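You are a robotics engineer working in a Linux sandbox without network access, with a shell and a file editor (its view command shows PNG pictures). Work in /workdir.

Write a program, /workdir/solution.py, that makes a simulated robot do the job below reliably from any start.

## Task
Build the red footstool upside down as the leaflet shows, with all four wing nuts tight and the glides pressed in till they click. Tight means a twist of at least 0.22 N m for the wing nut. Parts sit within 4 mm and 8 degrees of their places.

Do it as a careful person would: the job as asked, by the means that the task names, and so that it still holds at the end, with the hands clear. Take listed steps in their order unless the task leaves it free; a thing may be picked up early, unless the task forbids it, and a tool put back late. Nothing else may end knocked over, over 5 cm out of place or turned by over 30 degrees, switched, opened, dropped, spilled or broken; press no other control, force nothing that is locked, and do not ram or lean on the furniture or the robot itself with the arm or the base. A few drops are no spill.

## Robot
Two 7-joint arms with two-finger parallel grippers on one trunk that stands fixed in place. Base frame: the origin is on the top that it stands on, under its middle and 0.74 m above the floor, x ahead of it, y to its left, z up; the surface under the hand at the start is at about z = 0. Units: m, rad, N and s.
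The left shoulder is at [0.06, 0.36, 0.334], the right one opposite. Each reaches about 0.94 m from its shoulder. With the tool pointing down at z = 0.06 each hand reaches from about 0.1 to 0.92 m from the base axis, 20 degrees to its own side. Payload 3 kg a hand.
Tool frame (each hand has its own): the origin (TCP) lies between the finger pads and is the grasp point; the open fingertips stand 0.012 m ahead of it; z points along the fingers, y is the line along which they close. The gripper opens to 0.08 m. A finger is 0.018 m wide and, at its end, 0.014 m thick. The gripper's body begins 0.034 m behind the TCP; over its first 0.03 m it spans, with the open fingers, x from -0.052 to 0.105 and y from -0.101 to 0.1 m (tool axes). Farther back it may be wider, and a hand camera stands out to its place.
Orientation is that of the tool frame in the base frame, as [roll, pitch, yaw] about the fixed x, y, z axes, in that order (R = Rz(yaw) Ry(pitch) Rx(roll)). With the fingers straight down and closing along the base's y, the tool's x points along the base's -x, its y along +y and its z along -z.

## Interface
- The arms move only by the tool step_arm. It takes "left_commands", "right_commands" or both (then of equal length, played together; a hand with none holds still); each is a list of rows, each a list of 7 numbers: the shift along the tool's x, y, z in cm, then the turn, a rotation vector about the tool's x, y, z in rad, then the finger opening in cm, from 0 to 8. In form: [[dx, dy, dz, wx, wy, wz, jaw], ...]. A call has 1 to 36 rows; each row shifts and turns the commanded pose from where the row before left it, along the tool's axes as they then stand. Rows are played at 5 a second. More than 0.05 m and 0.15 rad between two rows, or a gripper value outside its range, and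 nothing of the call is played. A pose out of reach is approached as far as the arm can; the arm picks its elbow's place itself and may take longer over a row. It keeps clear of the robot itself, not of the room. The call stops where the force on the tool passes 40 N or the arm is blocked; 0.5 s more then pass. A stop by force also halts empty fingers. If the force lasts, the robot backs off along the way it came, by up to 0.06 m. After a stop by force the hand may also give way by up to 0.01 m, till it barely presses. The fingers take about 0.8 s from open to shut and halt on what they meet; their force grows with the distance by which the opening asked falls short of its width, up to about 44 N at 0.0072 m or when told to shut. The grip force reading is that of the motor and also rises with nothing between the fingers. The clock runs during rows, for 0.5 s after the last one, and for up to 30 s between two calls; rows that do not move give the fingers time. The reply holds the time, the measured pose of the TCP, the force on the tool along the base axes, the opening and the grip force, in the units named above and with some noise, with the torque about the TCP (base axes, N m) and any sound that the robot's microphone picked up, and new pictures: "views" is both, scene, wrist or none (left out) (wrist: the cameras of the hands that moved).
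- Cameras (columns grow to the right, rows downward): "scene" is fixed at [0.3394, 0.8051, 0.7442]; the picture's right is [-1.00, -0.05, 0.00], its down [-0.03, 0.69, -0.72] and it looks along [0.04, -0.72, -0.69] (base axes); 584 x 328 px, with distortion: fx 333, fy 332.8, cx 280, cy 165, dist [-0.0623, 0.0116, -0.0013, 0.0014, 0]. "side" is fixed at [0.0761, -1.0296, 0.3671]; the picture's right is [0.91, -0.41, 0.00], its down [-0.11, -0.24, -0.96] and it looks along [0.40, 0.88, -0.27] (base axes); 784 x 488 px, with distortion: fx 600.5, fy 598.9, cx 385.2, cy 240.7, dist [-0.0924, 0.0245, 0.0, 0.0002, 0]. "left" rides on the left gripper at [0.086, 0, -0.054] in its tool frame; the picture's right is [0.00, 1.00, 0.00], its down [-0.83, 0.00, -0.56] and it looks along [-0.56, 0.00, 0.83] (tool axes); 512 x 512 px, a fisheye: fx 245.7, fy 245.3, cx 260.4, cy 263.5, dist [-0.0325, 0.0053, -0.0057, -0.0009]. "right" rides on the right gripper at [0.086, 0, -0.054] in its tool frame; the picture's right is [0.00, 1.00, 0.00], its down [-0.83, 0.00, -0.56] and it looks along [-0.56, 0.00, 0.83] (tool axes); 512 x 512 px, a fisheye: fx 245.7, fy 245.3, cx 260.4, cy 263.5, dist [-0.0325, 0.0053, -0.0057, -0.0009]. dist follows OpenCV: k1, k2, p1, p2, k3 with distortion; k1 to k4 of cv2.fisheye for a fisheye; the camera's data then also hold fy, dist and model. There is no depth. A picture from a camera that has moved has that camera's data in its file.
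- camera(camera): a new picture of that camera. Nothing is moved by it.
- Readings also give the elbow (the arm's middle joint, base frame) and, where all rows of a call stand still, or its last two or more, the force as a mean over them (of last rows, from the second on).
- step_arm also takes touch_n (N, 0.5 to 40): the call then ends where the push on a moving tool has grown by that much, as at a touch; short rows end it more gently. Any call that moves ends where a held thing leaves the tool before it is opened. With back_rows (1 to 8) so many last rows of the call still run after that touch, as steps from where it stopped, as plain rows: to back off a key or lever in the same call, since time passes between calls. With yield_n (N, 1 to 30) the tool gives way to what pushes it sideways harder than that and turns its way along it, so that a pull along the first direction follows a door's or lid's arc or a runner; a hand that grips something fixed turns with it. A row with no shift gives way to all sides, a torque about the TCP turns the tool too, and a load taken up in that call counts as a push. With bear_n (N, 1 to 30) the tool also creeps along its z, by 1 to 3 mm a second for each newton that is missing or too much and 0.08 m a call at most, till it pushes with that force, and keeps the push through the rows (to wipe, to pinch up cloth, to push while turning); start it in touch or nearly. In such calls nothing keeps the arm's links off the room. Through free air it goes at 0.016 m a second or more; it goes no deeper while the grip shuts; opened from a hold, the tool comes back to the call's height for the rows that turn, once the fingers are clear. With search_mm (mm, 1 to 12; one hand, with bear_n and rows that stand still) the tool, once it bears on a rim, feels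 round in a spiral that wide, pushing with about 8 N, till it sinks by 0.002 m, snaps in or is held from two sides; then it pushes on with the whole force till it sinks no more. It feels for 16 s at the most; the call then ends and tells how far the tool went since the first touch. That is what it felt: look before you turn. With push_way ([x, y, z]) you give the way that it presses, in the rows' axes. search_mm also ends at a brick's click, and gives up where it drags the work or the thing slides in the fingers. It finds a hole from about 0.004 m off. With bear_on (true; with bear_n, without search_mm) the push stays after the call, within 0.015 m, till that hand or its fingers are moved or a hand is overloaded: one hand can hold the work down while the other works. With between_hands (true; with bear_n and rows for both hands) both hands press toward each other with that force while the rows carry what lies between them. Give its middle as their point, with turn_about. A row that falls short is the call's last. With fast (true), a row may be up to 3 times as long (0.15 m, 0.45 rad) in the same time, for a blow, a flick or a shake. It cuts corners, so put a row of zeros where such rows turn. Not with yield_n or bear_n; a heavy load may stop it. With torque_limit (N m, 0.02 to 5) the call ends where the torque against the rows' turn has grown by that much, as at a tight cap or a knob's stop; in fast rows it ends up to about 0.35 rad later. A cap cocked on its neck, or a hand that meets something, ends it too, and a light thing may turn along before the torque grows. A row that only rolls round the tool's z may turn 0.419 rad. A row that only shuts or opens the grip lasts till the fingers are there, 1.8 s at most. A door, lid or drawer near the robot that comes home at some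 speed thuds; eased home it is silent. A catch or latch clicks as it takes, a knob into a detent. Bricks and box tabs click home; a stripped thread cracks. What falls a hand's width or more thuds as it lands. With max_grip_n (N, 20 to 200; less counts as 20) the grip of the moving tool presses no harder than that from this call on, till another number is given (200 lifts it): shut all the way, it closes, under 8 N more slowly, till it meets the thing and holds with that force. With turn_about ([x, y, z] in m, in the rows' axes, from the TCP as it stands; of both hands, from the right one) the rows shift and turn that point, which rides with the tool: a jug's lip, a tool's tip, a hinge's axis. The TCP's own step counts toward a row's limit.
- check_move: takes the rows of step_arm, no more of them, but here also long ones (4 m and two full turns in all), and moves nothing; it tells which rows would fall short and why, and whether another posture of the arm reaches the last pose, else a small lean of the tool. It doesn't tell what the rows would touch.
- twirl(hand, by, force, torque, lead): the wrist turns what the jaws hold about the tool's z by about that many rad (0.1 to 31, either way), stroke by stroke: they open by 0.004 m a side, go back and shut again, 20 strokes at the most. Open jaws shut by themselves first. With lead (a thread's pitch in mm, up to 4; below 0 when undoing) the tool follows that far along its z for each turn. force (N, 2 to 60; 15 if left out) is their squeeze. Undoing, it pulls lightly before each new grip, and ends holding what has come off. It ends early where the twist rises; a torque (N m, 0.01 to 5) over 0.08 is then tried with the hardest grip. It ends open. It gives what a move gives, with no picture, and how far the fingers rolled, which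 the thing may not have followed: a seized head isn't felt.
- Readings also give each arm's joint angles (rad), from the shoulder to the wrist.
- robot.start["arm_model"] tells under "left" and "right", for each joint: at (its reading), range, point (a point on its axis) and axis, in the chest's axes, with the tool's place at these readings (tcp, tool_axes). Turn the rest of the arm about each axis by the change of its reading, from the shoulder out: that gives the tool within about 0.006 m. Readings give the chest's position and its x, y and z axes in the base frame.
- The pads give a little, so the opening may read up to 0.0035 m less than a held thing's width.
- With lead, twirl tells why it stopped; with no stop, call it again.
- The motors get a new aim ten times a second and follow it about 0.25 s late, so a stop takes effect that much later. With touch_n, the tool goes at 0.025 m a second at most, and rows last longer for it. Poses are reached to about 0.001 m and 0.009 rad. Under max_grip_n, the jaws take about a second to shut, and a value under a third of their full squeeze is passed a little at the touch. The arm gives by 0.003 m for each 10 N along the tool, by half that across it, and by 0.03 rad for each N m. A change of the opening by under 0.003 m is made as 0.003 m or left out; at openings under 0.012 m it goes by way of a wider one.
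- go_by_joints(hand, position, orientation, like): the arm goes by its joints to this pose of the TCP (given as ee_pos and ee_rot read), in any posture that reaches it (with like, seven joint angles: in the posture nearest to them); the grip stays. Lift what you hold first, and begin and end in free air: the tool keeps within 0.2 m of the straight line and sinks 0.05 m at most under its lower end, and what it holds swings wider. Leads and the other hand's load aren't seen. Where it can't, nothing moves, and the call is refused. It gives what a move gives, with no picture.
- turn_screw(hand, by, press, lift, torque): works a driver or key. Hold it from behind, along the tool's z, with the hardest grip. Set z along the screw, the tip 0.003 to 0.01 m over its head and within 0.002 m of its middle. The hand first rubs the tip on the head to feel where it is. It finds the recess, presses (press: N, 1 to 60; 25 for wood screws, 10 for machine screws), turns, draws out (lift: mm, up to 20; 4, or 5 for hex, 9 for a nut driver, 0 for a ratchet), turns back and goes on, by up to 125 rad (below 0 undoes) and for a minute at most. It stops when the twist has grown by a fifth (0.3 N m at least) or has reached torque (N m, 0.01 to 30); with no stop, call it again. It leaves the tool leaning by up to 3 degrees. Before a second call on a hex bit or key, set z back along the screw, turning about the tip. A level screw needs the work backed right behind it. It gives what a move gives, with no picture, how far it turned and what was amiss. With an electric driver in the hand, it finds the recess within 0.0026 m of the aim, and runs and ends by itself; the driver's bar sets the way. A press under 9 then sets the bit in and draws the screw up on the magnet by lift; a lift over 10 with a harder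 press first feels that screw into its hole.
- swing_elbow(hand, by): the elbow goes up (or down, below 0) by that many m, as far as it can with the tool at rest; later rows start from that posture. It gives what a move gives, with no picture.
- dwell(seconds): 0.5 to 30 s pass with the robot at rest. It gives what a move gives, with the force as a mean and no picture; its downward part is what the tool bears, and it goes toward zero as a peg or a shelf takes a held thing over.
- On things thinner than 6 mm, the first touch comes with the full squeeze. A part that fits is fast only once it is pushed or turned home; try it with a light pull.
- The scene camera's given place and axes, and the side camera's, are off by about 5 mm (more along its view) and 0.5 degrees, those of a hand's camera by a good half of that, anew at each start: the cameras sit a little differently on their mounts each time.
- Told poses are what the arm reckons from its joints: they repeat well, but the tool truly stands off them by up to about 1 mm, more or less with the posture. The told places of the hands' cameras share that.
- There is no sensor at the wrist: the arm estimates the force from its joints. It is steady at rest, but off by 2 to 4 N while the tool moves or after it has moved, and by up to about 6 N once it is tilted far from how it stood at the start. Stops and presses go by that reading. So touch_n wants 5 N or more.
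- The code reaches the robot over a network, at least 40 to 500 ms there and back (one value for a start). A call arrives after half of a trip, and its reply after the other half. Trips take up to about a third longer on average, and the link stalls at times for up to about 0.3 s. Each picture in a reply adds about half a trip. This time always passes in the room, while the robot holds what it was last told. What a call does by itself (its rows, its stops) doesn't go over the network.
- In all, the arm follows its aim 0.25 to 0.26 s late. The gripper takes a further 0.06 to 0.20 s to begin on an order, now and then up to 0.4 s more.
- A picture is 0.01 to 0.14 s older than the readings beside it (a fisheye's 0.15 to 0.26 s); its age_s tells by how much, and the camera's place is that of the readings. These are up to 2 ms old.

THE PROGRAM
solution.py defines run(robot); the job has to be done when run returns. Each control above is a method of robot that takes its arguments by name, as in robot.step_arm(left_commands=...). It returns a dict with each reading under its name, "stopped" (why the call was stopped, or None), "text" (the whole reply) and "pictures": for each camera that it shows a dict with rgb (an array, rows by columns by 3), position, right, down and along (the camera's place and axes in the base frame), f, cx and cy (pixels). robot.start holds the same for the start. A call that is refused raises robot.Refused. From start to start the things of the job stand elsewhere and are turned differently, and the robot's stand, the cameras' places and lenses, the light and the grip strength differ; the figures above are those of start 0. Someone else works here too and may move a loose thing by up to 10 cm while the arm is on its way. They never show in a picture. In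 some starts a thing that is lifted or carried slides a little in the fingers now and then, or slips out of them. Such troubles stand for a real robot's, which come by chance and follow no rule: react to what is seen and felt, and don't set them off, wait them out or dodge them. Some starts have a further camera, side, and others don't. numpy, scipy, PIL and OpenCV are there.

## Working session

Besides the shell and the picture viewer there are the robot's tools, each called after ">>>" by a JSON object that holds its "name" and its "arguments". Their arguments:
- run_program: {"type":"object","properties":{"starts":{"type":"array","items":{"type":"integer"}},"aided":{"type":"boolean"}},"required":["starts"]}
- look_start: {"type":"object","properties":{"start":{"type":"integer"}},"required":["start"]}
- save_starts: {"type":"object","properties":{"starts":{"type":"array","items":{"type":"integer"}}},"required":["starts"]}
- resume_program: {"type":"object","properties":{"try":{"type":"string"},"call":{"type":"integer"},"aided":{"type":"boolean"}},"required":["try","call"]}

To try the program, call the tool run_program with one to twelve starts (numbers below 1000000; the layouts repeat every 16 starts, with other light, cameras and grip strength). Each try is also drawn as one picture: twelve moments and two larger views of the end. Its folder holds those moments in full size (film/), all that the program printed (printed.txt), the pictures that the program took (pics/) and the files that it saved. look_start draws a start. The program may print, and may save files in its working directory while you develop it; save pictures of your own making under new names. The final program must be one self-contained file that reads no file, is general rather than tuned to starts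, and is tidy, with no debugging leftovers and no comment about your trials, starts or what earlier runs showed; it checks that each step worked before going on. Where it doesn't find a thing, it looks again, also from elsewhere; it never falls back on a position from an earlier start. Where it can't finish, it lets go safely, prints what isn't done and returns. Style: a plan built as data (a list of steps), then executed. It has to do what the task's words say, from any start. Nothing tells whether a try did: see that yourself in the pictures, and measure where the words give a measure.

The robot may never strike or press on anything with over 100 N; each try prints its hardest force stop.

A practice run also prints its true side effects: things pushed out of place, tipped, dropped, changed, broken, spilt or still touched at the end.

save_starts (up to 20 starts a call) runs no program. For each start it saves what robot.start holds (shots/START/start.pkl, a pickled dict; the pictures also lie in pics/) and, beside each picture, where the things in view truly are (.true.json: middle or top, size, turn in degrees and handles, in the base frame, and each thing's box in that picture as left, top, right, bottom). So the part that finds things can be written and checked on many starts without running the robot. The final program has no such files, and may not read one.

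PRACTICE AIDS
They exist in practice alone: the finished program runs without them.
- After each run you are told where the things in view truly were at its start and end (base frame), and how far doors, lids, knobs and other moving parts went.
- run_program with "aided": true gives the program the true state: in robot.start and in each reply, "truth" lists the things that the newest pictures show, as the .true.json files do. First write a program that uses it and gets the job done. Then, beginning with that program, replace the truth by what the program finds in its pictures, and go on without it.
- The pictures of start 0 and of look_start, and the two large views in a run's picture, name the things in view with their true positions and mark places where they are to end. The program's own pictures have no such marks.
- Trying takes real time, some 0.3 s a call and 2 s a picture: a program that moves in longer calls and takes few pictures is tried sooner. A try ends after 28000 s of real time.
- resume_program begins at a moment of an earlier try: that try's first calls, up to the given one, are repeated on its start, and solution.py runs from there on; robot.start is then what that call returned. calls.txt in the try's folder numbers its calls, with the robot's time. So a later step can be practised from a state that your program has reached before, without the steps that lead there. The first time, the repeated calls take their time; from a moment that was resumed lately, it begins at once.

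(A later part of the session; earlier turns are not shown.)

```bash
cd /workdir && ls -la . src dev && wc -l src/* && cat build.sh
```

```text
.:
total 140
drwxr-xr-x 11 agent agent  4096 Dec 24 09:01 .
drwxr-xr-x 22 root  root   4096 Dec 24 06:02 ..
drwxr-xr-x  2 agent agent  4096 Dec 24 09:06 __pycache__
-rwxr-xr-x  1 agent agent   306 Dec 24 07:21 build.sh
drwxr-xr-x  2 agent agent  4096 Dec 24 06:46 data
drwxr-xr-x  2 agent agent  4096 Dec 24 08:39 dev
drwxr-xr-x  2 agent agent  4096 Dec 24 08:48 pics
drwxr-xr-x 44 agent agent  4096 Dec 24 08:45 runs
drwxr-xr-x 18 agent agent  4096 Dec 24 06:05 shots
-rw-r--r--  1 agent agent 85505 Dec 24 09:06 solution.py
drwxr-xr-x  2 agent agent  4096 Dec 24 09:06 src
drwxr-xr-x  2 agent agent  4096 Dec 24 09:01 src_old_0920
drwxr-xr-x  3 agent agent  4096 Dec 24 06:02 start0

dev:
total 180
drwxr-xr-x  2 agent agent  4096 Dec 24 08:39 .
drwxr-xr-x 11 agent agent  4096 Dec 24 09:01 ..
-rw-r--r--  1 agent agent   244 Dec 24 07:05 all_detect.sh
-rw-r--r--  1 agent agent   632 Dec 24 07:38 ck.py
-rw-r--r--  1 agent agent  3557 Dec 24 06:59 dims.py
-rw-r--r--  1 agent agent  1577 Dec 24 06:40 dv.py
-rw-r--r--  1 agent agent   699 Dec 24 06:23 fake.py
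-rw-r--r--  1 agent agent  2334 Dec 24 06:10 geo.py
-rw-r--r--  1 agent agent  3885 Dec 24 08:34 harness.py
-rwxr-xr-x  1 agent agent   208 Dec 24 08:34 lg.sh
-rw-r--r--  1 agent agent 85505 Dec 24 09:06 lib.py
-rw-r--r--  1 agent agent  2230 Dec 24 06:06 lib0.py
-rw-r--r--  1 agent agent   754 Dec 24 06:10 mont.py
-rw-r--r--  1 agent agent   852 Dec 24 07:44 t1.py
-rw-r--r--  1 agent agent  1004 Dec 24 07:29 t2.py
-rw-r--r--  1 agent agent  1094 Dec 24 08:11 t3.py
-rw-r--r--  1 agent agent  3073 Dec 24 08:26 t4.py
-rw-r--r--  1 agent agent  1529 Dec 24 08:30 t5.py
-rw-r--r--  1 agent agent  2107 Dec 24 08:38 t6.py
-rw-r--r--  1 agent agent  1210 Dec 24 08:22 t_crank.py
-rw-r--r--  1 agent agent  1849 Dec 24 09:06 t_detect.py
-rw-r--r--  1 agent agent  1627 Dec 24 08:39 t_own.py
-rw-r--r--  1 agent agent  1892 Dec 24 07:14 t_plan.py
-rw-r--r--  1 agent agent  2379 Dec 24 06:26 t_survey.py
-rw-r--r--  1 agent agent  1259 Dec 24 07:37 vv.py

src:
total 116
drwxr-xr-x  2 agent agent  4096 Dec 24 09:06 .
drwxr-xr-x 11 agent agent  4096 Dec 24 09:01 ..
-rw-r--r--  1 agent agent  2161 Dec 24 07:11 00_head.py
-rw-r--r--  1 agent agent  5104 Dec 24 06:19 10_kin.py
-rw-r--r--  1 agent agent 10143 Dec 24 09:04 20_shapes.py
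-rw-r--r--  1 agent agent  7004 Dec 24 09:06 25_parts.py
-rw-r--r--  1 agent agent  8770 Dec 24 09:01 30_room.py
-rw-r--r--  1 agent agent 14801 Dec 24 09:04 40_view.py
-rw-r--r--  1 agent agent 13079 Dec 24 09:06 45_find.py
-rw-r--r--  1 agent agent  5314 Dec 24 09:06 50_arm.py
-rw-r--r--  1 agent agent  9158 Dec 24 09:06 60_plan.py
-rw-r--r--  1 agent agent  9971 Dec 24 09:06 70_shop.py
   84 src/00_head.py
   93 src/10_kin.py
  218 src/20_shapes.py
  115 src/25_parts.py
  143 src/30_room.py
  279 src/40_view.py
  236 src/45_find.py
  111 src/50_arm.py
  178 src/60_plan.py
  185 src/70_shop.py
 1642 total
#!/bin/bash
# build.sh [tail.py] : concatenates src/*.py (+ harness + tail) into solution.py ; lib.py is the same without tail
cd /workdir; cat src/*.py > dev/lib.py
if [ -n "$1" ]; then cat dev/lib.py dev/harness.py "$@" > solution.py; else cp dev/lib.py solution.py; fi
python3 -m py_compile solution.py
```

```bash
cd /workdir && cat src/00* src/10* src/20* src/25*
```

```text
"""Builds the red footstool upside down, as its leaflet shows."""
import copy
import itertools
from dataclasses import dataclass, field
from typing import NamedTuple

import cv2
import numpy as np
from scipy import ndimage
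from scipy.sparse.csgraph import dijkstra
from scipy.spatial import cKDTree
from scipy.spatial.transform import Rotation

cv2.setNumThreads(1)
X, Y, Z = np.eye(3)
MM, DEG = 0.001, np.pi / 180
HANDS = ('left', 'right')


# ---------------------------------------------------------------- poses (4 x 4 matrices)

def pose(place=(0, 0, 0), turn=(0, 0, 0)):
    """The pose with this place and this rotation vector."""
    T = np.eye(4)
    T[:3, :3] = cv2.Rodrigues(np.array(turn, float))[0]
    T[:3, 3] = place
    return T


def turned(axis, angle):
    return pose(turn=axis * angle)


def raised(T, height):
    return pose(Z * height) @ T


def inv(T):
    out = np.zeros_like(T)
    out[..., :3, :3] = np.swapaxes(T[..., :3, :3], -1, -2)
    out[..., :3, 3] = -np.einsum('...ji,...j->...i', T[..., :3, :3], T[..., :3, 3])
    out[..., 3, 3] = 1
    return out


def apply(T, points):
    return np.asarray(points) @ np.swapaxes(T[..., :3, :3], -1, -2) + (T[:3, 3] if T.ndim == 2 else T[..., None, :3, 3])


def rotvec(R):
    return Rotation.from_matrix(R[..., :3, :3]).as_rotvec()


def norm(v):
    return np.sqrt(np.einsum('...i,...i', v, v))


def unit(v):
    return v / np.maximum(norm(v), 1e-12)[..., None]


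def gap(A, B):
    """Distance and angle between two poses."""
    return norm(A[:3, 3] - B[:3, 3]), norm(rotvec(inv(A) @ B))


def between(A, B, share):
    """The pose at this share of the straight way from A to B."""
    T = A @ pose(turn=rotvec(inv(A) @ B) * share)
    T[:3, 3] = A[:3, 3] + share * (B[:3, 3] - A[:3, 3])
    return T


def yaw_of(T):
    return np.arctan2(T[1, 0], T[0, 0])


def wrap(angle, period=2 * np.pi):
    return (angle + period / 2) % period - period / 2


def hand_down(place, yaw=0.0, pitch=0.0):
    """A tool pose with the fingers down; pitch lifts the camera, and at yaw 0 the camera is on the robot's side."""
    return pose(place, Z * yaw) @ turned(Y, np.pi) @ turned(Y, pitch)


# ---------------------------------------------------------------- the arms' kinematics

UPPER, FORE, KINK, WRIST, FLANGE = 0.316, 0.384, 0.0825, 0.088, 0.207
LINKS = [pose((a, 0, 0), X * alpha * np.pi / 2) @ pose((0, 0, d)) for a, d, alpha in
         [(0, 0, 0), (0, 0, -1), (0, UPPER, 1), (KINK, 0, 1), (-KINK, FORE, -1), (0, 0, 1), (WRIST, 0, 1)]]
ARM_BALLS = [  # link, centre in its frame, radius
    (0, (0, -0.07, 0), 0.06), (0, (0, 0, -0.07), 0.06), (1, (0, 0, 0.07), 0.06), (1, (0, 0, 0), 0.06),
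    (1, (0, -0.07, 0.02), 0.06), (1, (0, -0.13, 0), 0.06), (1, (0, -0.19, 0), 0.06), (2, (0, 0, -0.07), 0.06),
    (2, (0.04, 0.03, -0.03), 0.06), (2, (0.0825, 0.055, 0), 0.057), (3, (0, 0, 0), 0.057), (3, (0, 0, 0.055), 0.057),
    (3, (-0.05, 0.04, 0.03), 0.06), (3, (-0.0825, 0.09, 0), 0.06), (4, (0, 0, -0.23), 0.058),
    (4, (0, 0.04, -0.18), 0.05), (4, (0, 0.075, -0.13), 0.04), (4, (0, 0.085, -0.07), 0.04),
    (4, (0, 0.08, 0), 0.052), (4, (0, 0.03, 0), 0.052), (5, (0, 0, 0.005), 0.05), (5, (0.045, 0, 0), 0.05),
    (5, (0.088, 0.035, 0), 0.048), (5, (0.088, -0.015, 0), 0.048), (6, (0, 0, 0.07), 0.047),
    (6, (0.045, 0.045, 0.082), 0.028)]
BALL_LINK, BALL_CENTRE, BALL_RADIUS = (np.array(column) for column in zip(*ARM_BALLS))


def spin(angles):
    """Poses turned about z by these angles."""
    T = np.zeros(np.shape(angles) + (4, 4))
    T[..., 0, 0] = T[..., 1, 1] = np.cos(angles)
    T[..., 1, 0] = np.sin(angles)
    T[..., 0, 1] = -T[..., 1, 0]
    T[..., 2, 2] = T[..., 3, 3] = 1
    return T


class Chain:
    """One arm's joints, in the angles that the robot reads."""

    def __init__(self, start, hand):
        model, side = start['arm_model'][hand], 1 if hand == 'right' else -1
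        self.low, self.high = np.array(model['range']).T
        self.shoulder = np.array(start['chest position']) + model['point'][0]
        self.sign = np.array([side, 1, side, -1, side, -1, side])
        self.zero = np.array([0, 0, 0, 0, 0, np.pi, side * np.pi / 4])
        self.tool = pose((0, 0, FLANGE), -Z * (np.pi + side * np.pi / 4))

    def frames(self, q):
        """The frames of the seven links and of the tool, for any array of postures."""
        turns, T, out = spin(q * self.sign + self.zero), pose(self.shoulder), []
        for k in range(7):
            T = T @ LINKS[k] @ turns[..., k, :, :]
            out.append(T)
        return np.stack(out + [T @ self.tool], -3)

    def balls(self, frames):
        links = frames[..., BALL_LINK, :, :]
        return np.einsum('...ij,...j->...i', links[..., :3, :3], BALL_CENTRE) + links[..., :3, 3]

    def slack(self, q):
        """How far postures stay inside the joints' ranges."""
        return np.minimum(q - self.low, self.high - q).min(-1)

    def postures(self, T, count=72):
        """The postures that reach a tool pose, sampled along the last joint."""
        q7 = np.linspace(self.low[6], self.high[6], count) * self.sign[6] + self.zero[6]
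        sixth = T @ inv(self.tool) @ spin(-q7) @ inv(LINKS[6])
        v = np.einsum('nji,nj->ni', sixth[:, :3, :3], self.shoulder - sixth[:, :3, 3])
        a, b = np.hypot(UPPER, KINK), np.hypot(FORE, KINK)
        with np.errstate(invalid='ignore'):
            q4 = np.arccos((a * a + b * b - norm(v) ** 2) / (2 * a * b)) - np.arctan(KINK / UPPER) \
                - np.arctan(KINK / FORE) - np.pi
            u = inv(LINKS[2] @ LINKS[3] @ spin(q4) @ LINKS[4])[:, :3, 3]
            spread = np.arcsin(u[:, 2] / np.hypot(v[:, 0], v[:, 1]))
        out = []
        for q6 in (spread, np.pi - spread) - np.arctan2(v[:, 1], v[:, 0]):
            w = np.einsum('nij,nj->ni', (LINKS[5] @ spin(q6))[:, :3, :3], v)
            q5 = np.arctan2(u[:, 1], u[:, 0]) - np.arctan2(w[:, 1], w[:, 0])
            R = sixth @ inv(LINKS[3] @ spin(q4) @ LINKS[4] @ spin(q5) @ LINKS[5] @ spin(q6))
            for s in (1, -1):
                out.append(np.stack([np.arctan2(s * R[:, 1, 2], s * R[:, 0, 2]), s * np.arccos(R[:, 2, 2].clip(-1, 1)),
                                     np.arctan2(s * R[:, 2, 1], -s * R[:, 2, 0]), q4, q5, q6, q7], 1))
        middle = (self.low + self.high) / 2
        q = middle + wrap((np.concatenate(out) - self.zero) * self.sign - middle)
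        return q[self.slack(q) > 0]

    def follow(self, q, poses):
        """The postures through which the arm follows these tool poses, and by how much it misses them."""
        q, out, miss = np.array(q, float), [], 0
        for T in poses:
            for _ in range(3):
                F = self.frames(q)
                axes, tool = F[..., :7, :3, 2] * self.sign[:, None], F[..., 7, :, :]
                J = np.concatenate([np.cross(axes, tool[..., None, :3, 3] - F[..., :7, :3, 3]), axes * 0.3], -1)
                error = np.concatenate([T[:3, 3] - tool[..., :3, 3], rotvec(T @ inv(tool)) * 0.3], -1)
                step = J @ np.linalg.solve(np.swapaxes(J, -1, -2) @ J + 1e-5 * np.eye(6), error[..., None])
                q = q + step[..., 0].clip(-0.3, 0.3)
            out.append(q)
            miss = np.maximum(miss, norm(error))
        return np.stack(out, -2), miss


# ---------------------------------------------------------------- shapes

class Solids:
    """A union of boxes and cylinders, each given as (pose, half sizes, is a cylinder along its z)."""

    def __init__(self, pieces):
        self.pieces = list(pieces)
        self.frames = np.array([p[0] for p in self.pieces]).reshape(-1, 4, 4)
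        self.half = np.array([p[1] for p in self.pieces]).reshape(-1, 3)
        self.round = np.array([p[2] for p in self.pieces], bool)
        self.into = inv(self.frames)
        signs = np.array(list(itertools.product((-1, 1), repeat=3)))
        self.corners = apply(self.frames, signs * self.half[:, None]).reshape(-1, 3)

    def __add__(self, other):
        return Solids(self.pieces + other.pieces)

    def moved(self, T):
        return Solids((T @ frame, half, is_round) for frame, half, is_round in self.pieces)

    def distance(self, points):
        """The signed distance of points from the union."""
        local = np.abs(apply(self.into, points))
        over = local - self.half[:, None]
        over[self.round, :, 0] = np.hypot(local[self.round, :, 0], local[self.round, :, 1]) - self.half[self.round, :1]
        over[self.round, :, 1] = -1
        return (norm(np.maximum(over, 0)) + np.minimum(over.max(-1), 0)).min(0)

    def nearest(self, points):
        """The distance of the nearest of these points, if it is within 4 cm."""
        points = points[((points > self.corners.min(0) - 0.04) & (points < self.corners.max(0) + 0.04)).all(1)]
        if len(points) > 400:
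            rough = self.distance(points[::7])
            centres = points[::7][np.argsort(rough)[:12]]
            points = points[cKDTree(centres).query(points, distance_upper_bound=0.02)[0] < 1]
        return self.distance(points).min() if len(points) else 0.04

    def hides(self, points, eye, grow=-0.0003):
        """Which points lie behind the union, seen from the eye."""
        start = apply(self.into, points)
        way, half = apply(self.into, eye[None]) - start + 1e-12, self.half[:, None] + grow
        a, b = (-half - start) / way, (half - start) / way
        enter, leave = np.minimum(a, b).max(-1), np.maximum(a, b).min(-1)
        s, w = start[self.round, :, :2], way[self.round, :, :2]
        ww = (w * w).sum(-1)
        middle = -(s * w).sum(-1) / ww
        reach = middle ** 2 - ((s * s).sum(-1) - half[self.round, :, 0] ** 2) / ww
        reach = np.sign(reach) * np.sqrt(np.abs(reach))
        enter[self.round] = np.maximum(enter[self.round], middle - reach)
        leave[self.round] = np.minimum(leave[self.round], middle + reach)
        return ((enter < leave) & (leave > 0) & (enter < 1)).any(0)

    def surface(self, step):
        """Points on the union's surface, at most this far apart, and their normals."""
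        points, normals = [], []
        for frame, half, is_round in self.pieces:
            line = [np.linspace(-h, h, int(np.ceil(2 * h / step)) + 1) for h in half]
            faces = [(k, s) for k in ((2,) if is_round else (0, 1, 2)) for s in (-1, 1)]
            for k, s in faces:
                p = np.stack(np.meshgrid(*line[:k], [s * half[k]], *line[k + 1:]), -1).reshape(-1, 3)
                p = p[norm(p[:, :2]) < half[0]] if is_round else p
                points.append(apply(frame, p))
                normals.append(np.tile(s * frame[:3, k], (len(p), 1)))
            if is_round:
                out = np.repeat(ring(max(8, int(2 * np.pi * half[0] / step) + 1)), len(line[2]), 0)
                points.append(apply(frame, out * half[0] + np.resize(line[2], len(out))[:, None] * Z))
                normals.append(out @ frame[:3, :3].T)
        points, normals = np.concatenate(points), np.concatenate(normals)
        outside = self.distance(points + normals * 1e-4) > 0
        return points[outside], normals[outside]


def ring(count):
    angles = np.arange(count) * 2 * np.pi / count
    return np.stack([np.cos(angles), np.sin(angles), 0 * angles], 1)


def box(x, y, z, frame=np.eye(4)):
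    """A box from its spans in mm; a single number stands for a width about the middle."""
    spans = np.array([s if np.ndim(s) else (-s / 2, s / 2) for s in (x, y, z)]) * MM
    return frame @ pose(spans.mean(1)), np.abs(spans[:, 1] - spans[:, 0]) / 2, False


def rod(diameter, z, frame=np.eye(4)):
    return box(diameter, diameter, z, frame)[:2] + (True,)


def at(x=0.0, y=0.0, z=0.0):
    return pose(np.array([x, y, z]) * MM)


class Edge(NamedTuple):
    """A sample of an edge: the normals of the faces that meet there, the way out, and the colour on its inner side."""
    point: np.ndarray
    way: np.ndarray
    face: np.ndarray
    flank: np.ndarray
    out: np.ndarray
    colour: str = 'own'


class Girth(NamedTuple):
    """A sample of a round stretch, whose outline depends on where it is seen from."""
    point: np.ndarray
    axis: np.ndarray
    radius: float
    slope: float
    colour: str


def line(a, b, face, flank, step=4.0, least=2):
    """Samples along an edge given in mm."""
    a, b = np.array(a, float), np.array(b, float)
    count = max(least, round(norm(b - a) / step))
    return [Edge((a + (b - a) * (k + 1) / (count + 1)) * MM, unit(b - a), face, flank, face + flank) for k in range(count)]


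def outline(corners, z, face=Z, step=4.0, least=2, closed=True):
    """The edges round a level face, its corners given anticlockwise."""
    corners = [np.array([*c, z], float) for c in corners]
    return [e for a, b in zip(corners, corners[1:] + corners[:closed])
            for e in line(a, b, face, unit(np.cross(b - a, Z)), step, least)]


def uprights(corners, low, high, which=range(4)):
    """The upright edges of a prism at these of its corners."""
    corners = np.array([(*c, 0) for c in corners], float)
    flanks = unit(np.cross(np.roll(corners, -1, 0) - corners, Z))
    return [e for k in which for e in line(corners[k] + low * Z, corners[k] + high * Z, flanks[k - 1], flanks[k])]


def rectangle(width, depth, x=0.0, y=0.0):
    return [(x + i * width / 2, y + j * depth / 2) for i, j in ((1, 1), (-1, 1), (-1, -1), (1, -1))]


def circle(diameter, z, face=Z, x=0.0, y=0.0, count=16):
    return [Edge((out * diameter / 2 + (x, y, z)) * MM, np.cross(Z, out), face, out, face + out) for out in ring(count)]


def marking(edges, colour, side=1):
    """These edges as the rim of a hole or a patch of this colour in their first face."""
    return [e._replace(flank=e.face, out=side * e.flank, colour=colour) for e in edges]


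def carried(edges, T):
    return [Edge(apply(T, e.point), *(T[:3, :3] @ v for v in e[1:5]), e.colour) for e in edges]


def turning(start, end, frame=np.eye(4), step=4.0, colour='own'):
    """Samples of a cone along the frame's z, from one (height, diameter) in mm to another."""
    (z0, d0), (z1, d1), count = start, end, max(1, round((end[0] - start[0]) / step))
    return [Girth(apply(frame, Z * (z0 + s * (z1 - z0)) * MM), frame[:3, 2], (d0 + s * (d1 - d0)) * MM / 2,
                  (d1 - d0) / (z1 - z0) / 2, colour) for s in (np.arange(count) + 0.5) / count]


def chamfered(diameter, z, slopes, colour, count):
    """A round edge between two faces whose normals rise by these angles."""
    out = []
    for way in ring(count):
        face, flank = (way * np.cos(a * DEG) + Z * np.sin(a * DEG) for a in slopes)
        out.append(Edge((way * diameter / 2 + Z * z) * MM, np.cross(Z, way), face, flank, face + flank, colour))
    return out


class Shape:
    """A kind of thing: its solids for collisions, and its edges and round stretches for the cameras."""

    def __init__(self, name, colour, pieces, edges=(), girths=(), step=0.004):
        self.name, self.colour, self.solids = name, colour, Solids(pieces)
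        self.edges, self.girths = Edge(*map(np.array, zip(*edges))) if edges else None, None
        if girths:
            self.girths = Girth(*map(np.array, zip(*girths)))
        self.cloud, self.normals = self.solids.surface(step)
        self.middle = (self.cloud.min(0) + self.cloud.max(0)) / 2
        self.radius = norm(self.cloud - self.middle).max()

    def lines(self, eye):
        """The edges that face the eye: points, directions, ways out, whether on the outline, and inner colours."""
        e, g = self.edges, self.girths
        facing = np.stack([(unit(eye - e.point) * n).sum(1) for n in (e.face, e.flank)])
        rim = facing.min(0) < 0
        colour = np.where(rim | (e.colour != 'own'), e.colour, 'any')
        parts = [[a[facing.max(0) > 0.08] for a in (e.point, e.way, e.out, rim, colour)]]
        if g is not None:
            above = ((eye - g.point) * g.axis).sum(1)
            aside = eye - g.point - above[:, None] * g.axis
            cos = ((g.radius + g.slope * above) / np.maximum(norm(aside), 1e-9)).clip(-1, 1)[:, None]
            for side in (-1, 1):
                out = unit(aside) * cos + side * np.cross(g.axis, unit(aside)) * np.sqrt(1 - cos ** 2)
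                columns = g.point + out * g.radius[:, None], unit(g.axis + out * g.slope[:, None]), out, above < 9, g.colour
                parts.append([a[np.abs(cos[:, 0]) < 0.9] for a in columns])
        return [np.concatenate(column) for column in zip(*parts)]


@dataclass(eq=False)
class Body:
    shape: Shape
    T: np.ndarray
    score: float = 0.0

    @property
    def middle(self):
        return apply(self.T, self.shape.middle)


def hand_solids(opening, shut=None):
    """The gripper with its camera, in the tool frame; with shut, also what the fingers sweep as they close that far."""
    inner, outer = (opening if shut is None else shut) / MM / 2, opening / MM / 2
    camera = at(91, 0, -63) @ turned(Y, -34 * DEG)
    pieces = [box(47, 206, (-108, -34)), box(64, 120, (-108, -62)), box((-53, -20), 30, (-78, -41)),
              box(28, 28, 25, camera), box(60, 12, 10, at(55, 0, -82) @ turned(Y, -22 * DEG)), rod(90, (-160, -104))]
    for s in (-1, 1):
        pieces += [box(18, (s * inner, s * (outer + 14.5)), (-2, 12)),
                   box(20, (s * inner, s * (outer + 20)), (-15, -2)),
                   box(22, (s * inner, s * (outer + 27)), (-36, -15))]
    return Solids(pieces)


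# ---------------------------------------------------------------- the parts (mm, z up from the foot, as they are built in)

FELT, FELT_X, FELT_Y, FELT_RIM = 67.2, 275.0, 205.0, 67.4
CORD, CORD_X, CORD_Y, CORD_Z = 8.0, 140.65, 105.7, 65.0
SOCKET_X, SOCKET_Y, SOCKET = 110.0, 75.0, 21.7
STUD, STUD_X, STUD_Y, LOW_STUD, HIGH_STUD = 5.2, 58.0, 40.0, 126.0, 138.0
TENON, TENON_TOP, BLOCK, BLOCK_TOP, LEG_TOP = 20.0, 13.5, 44.0, 62.5, 178.0
SLOT, SLOT_FOOT, SLOT_DEPTH = 9.5, 21.0, 8.0
SHAFT_LOW, SHAFT_HIGH, BEAD, BORE = 28.5, 21.5, 24.3, 5.5
RAIL, RAIL_TOP, TONGUE, TONGUE_FOOT, TONGUE_LENGTH = 16.0, 47.6, 7.4, 10.0, 6.7
NOTCH, NOTCH_FOOT = 26.6, 35.3
CLEAT, CLEAT_TOP, CLEAT_HOLE = 24.0, 11.8, 7.4
HUB_LOW, HUB_HIGH, HUB_TOP, NUT_HOLE, WING, WINGS = 14.0, 12.0, 11.0, 6.0, 3.5, 35.0
STEM, STEM_TOP, CAP, CAP_TOP, SOLE, GLIDE_TOP = 4.0, 11.1, 23.6, 19.2, 17.6, 21.8
PLATE_SIDE, PLATE_TOP, PLATE_PITCH, PLATE_HOLE = 149.5, 20.5, 39.0, 22.8
BAR_LENGTH, BAR_WIDTH, BAR_TOP, BAR_PITCH = 200.0, 36.0, 18.0, 53.5
CORNERS = list(itertools.product((1, -1), repeat=2))
STUDS = [(STUD_X, 0, LOW_STUD), (-STUD_X, 0, LOW_STUD), (0, STUD_Y, HIGH_STUD), (0, -STUD_Y, HIGH_STUD)]


def make_top():
    edges = [e for e in marking(outline(rectangle(FELT_X, FELT_Y), FELT_RIM, step=8), 'red', -1)
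             if abs(e.point[0]) < 0.125 or abs(e.point[1]) < 0.09]
    for i, j in CORNERS:
        edges += marking(outline(rectangle(SOCKET, SOCKET, i * SOCKET_X, j * SOCKET_Y), FELT, step=3), 'wood')
    pieces, girths = [box(286, 216, (0, FELT))], []
    for x, y, z in STUDS:
        pieces.append(rod(STUD, (FELT, z), at(x, y)))
        girths += turning((FELT + 4, STUD), (z - 2, STUD), at(x, y), colour='any')
    for s in (-1, 1):
        for frame, end in ((at(s * CORD_X, 0, CORD_Z) @ turned(X, np.pi / 2), CORD_Y),
                           (at(0, s * CORD_Y, CORD_Z) @ turned(Y, np.pi / 2), CORD_X)):
            girths += turning((15 - end, CORD), (end - 15, CORD), frame, step=8)
    return Shape('top', 'red', pieces, edges, girths)


def make_leg():
    b, s, d = BLOCK / 2, SLOT / 2, BLOCK / 2 - SLOT_DEPTH
    slotted = [(b, b), (s, b), (s, d), (-s, d), (-s, b), (-b, b), (-b, -b), (b, -b), (b, -s), (d, -s), (d, s), (b, s)]
    edges = outline(rectangle(TENON, TENON), 0, -Z) + outline(slotted, BLOCK_TOP) + outline(rectangle(BLOCK, BLOCK), TENON_TOP, -Z)
    edges += uprights(rectangle(TENON, TENON), 0, TENON_TOP) + uprights(rectangle(BLOCK, BLOCK), TENON_TOP, BLOCK_TOP)
    for side, (face, across) in itertools.product((-1, 1), ((X, Y), (Y, X))):
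        foot = face * b + across * side * s
        edges += marking(line(foot + Z * SLOT_FOOT, foot + Z * BLOCK_TOP, face, across * side), 'dark')
    edges += circle(BEAD, LEG_TOP) + marking(circle(BORE, LEG_TOP, count=10), 'dark')
    tall = (TENON_TOP, BLOCK_TOP)
    pieces = [box(TENON, TENON, (0, TENON_TOP)), box((-b, d), (-b, d), tall), box(BLOCK, BLOCK, (TENON_TOP, SLOT_FOOT)),
              box((s, b), (s, b), tall), box((-b, -s), (d, b), tall), box((d, b), (-b, -s), tall),
              rod(SHAFT_LOW, (BLOCK_TOP, 100)), rod(SHAFT_LOW * 0.6 + SHAFT_HIGH * 0.4, (100, 135)), rod(BEAD, (135, LEG_TOP))]
    return Shape('leg', 'wood', pieces, edges, turning((85, SHAFT_LOW), (165, SHAFT_HIGH)))


def make_rail(name, length, notch):
    end, n = length / 2 - TONGUE_LENGTH, notch / 2
    edges = outline(rectangle(2 * end, RAIL), 0, -Z) + uprights(rectangle(2 * end, RAIL), 0, RAIL_TOP)
    pieces = [box(2 * end, RAIL, (0, NOTCH_FOOT))]
    for half in (np.eye(4), turned(Z, np.pi)):
        rim = [(n, -RAIL / 2), (end, -RAIL / 2), (end, -TONGUE / 2), (length / 2, -TONGUE / 2)]
        rim += [(x, -y) for x, y in rim[::-1]]
        part = [e for e in outline(rim, RAIL_TOP) if notch or e.point[0] > 1e-6] + uprights(rim, TONGUE_FOOT, RAIL_TOP, (3, 4))
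        part += [e for e in outline(rectangle(length, TONGUE), TONGUE_FOOT, -Z) if e.point[0] > end * MM]
        if notch:
            part += uprights(rim, NOTCH_FOOT, RAIL_TOP, (0, 7)) + line((-n, RAIL / 2, NOTCH_FOOT), (n, RAIL / 2, NOTCH_FOOT), Z, Y)
        edges += carried(part, half)
        pieces += [box((n, end), RAIL, (0, RAIL_TOP), half), box((end, length / 2), TONGUE, (TONGUE_FOOT, RAIL_TOP), half)]
    return Shape(name, 'wood', pieces, edges)


def make_board(name, length, width, height, holes):
    corners = rectangle(length, width)
    edges = outline(corners, height, step=6) + outline(corners, 0, -Z, step=6) + uprights(corners, 0, height)
    return Shape(name, 'wood', [box(length, width, (0, height))], edges + marking(holes, 'dark'))


def make_cleat(name, length, pitch):
    holes = [e for x in (-pitch, pitch) for z, face in ((CLEAT_TOP, Z), (0, -Z)) for e in circle(CLEAT_HOLE, z, face, x, count=12)]
    return make_board(name, length, CLEAT, CLEAT_TOP, holes)


def make_nut():
    upright = at(0, 0, 0) @ turned(X, np.pi / 2)
    edges = circle(HUB_LOW, 0, -Z, count=12) + circle(HUB_HIGH, HUB_TOP, count=12) + marking(circle(NUT_HOLE, HUB_TOP, count=10), 'dark')
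    pieces = [rod((HUB_LOW + HUB_HIGH) / 2, (0, HUB_TOP))]
    wing = [(6.5, 3), (14, 8), (17.5, 14.5), (16.5, 19.5), (13, 21), (9.5, 19), (5.5, 11)]
    for half in (np.eye(4), turned(Z, np.pi)):
        for s in (-1, 1):
            edges += carried(outline(wing, s * WING / 2, s * Z, step=3, least=1, closed=False), half @ upright)
        pieces += [box(16, WING, 9.5, half @ at(10.5, 0, 12.5) @ turned(Y, -55 * DEG))]
    return Shape('wing nut', 'brass', pieces, edges, turning((0, HUB_LOW), (HUB_TOP, HUB_HIGH), step=3), step=0.002)


def make_glide():
    edges = chamfered(CAP, STEM_TOP, (-90, 0), 'pale', 28) + chamfered(CAP, CAP_TOP, (0, 48), 'pale', 28) \
        + chamfered(SOLE, GLIDE_TOP, (48, 90), 'any', 20)
    pieces = [rod(STEM, (0, STEM_TOP)), rod(CAP, (STEM_TOP, CAP_TOP)), rod(SOLE, (STEM_TOP, GLIDE_TOP))]
    girths = turning((2, STEM), (STEM_TOP, STEM), step=2.5, colour='any') + turning((STEM_TOP, CAP), (CAP_TOP, CAP), step=2.5, colour='pale')
    return Shape('glide', 'white', pieces, edges, girths, step=0.002)


def make_leaflet():
    slope = turned(Y, -60 * DEG)
    pieces = [box((0, 305), 420, (-3, 0), slope), box((0, 268), 420, (0, 3), at(195) @ turned(Y, -99 * DEG))]
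    return Shape('leaflet', 'white', pieces, carried(outline(rectangle(305, 420, 152.5), 0, step=12), slope), step=0.008)


LEAFLET = make_leaflet()
TOP, LEG, NUT, GLIDE = make_top(), make_leg(), make_nut(), make_glide()
LONG_RAIL, NOTCHED_RAIL = make_rail('long rail', 187, 0), make_rail('notched rail', 117, NOTCH)
LONG_CLEAT, SHORT_CLEAT = make_cleat('long cleat', 236, STUD_X), make_cleat('short cleat', 166, STUD_Y)
PLATE = make_board('holder plate', PLATE_SIDE, PLATE_SIDE, PLATE_TOP, [
    e for i, j in CORNERS for e in outline(rectangle(PLATE_HOLE, PLATE_HOLE, i * PLATE_PITCH, j * PLATE_PITCH), PLATE_TOP)])
BAR = make_board('holder bar', BAR_LENGTH, BAR_WIDTH, BAR_TOP, [
    e for k in range(4) for e in circle(8, BAR_TOP, Z, (k - 1.5) * BAR_PITCH, count=8)])
```

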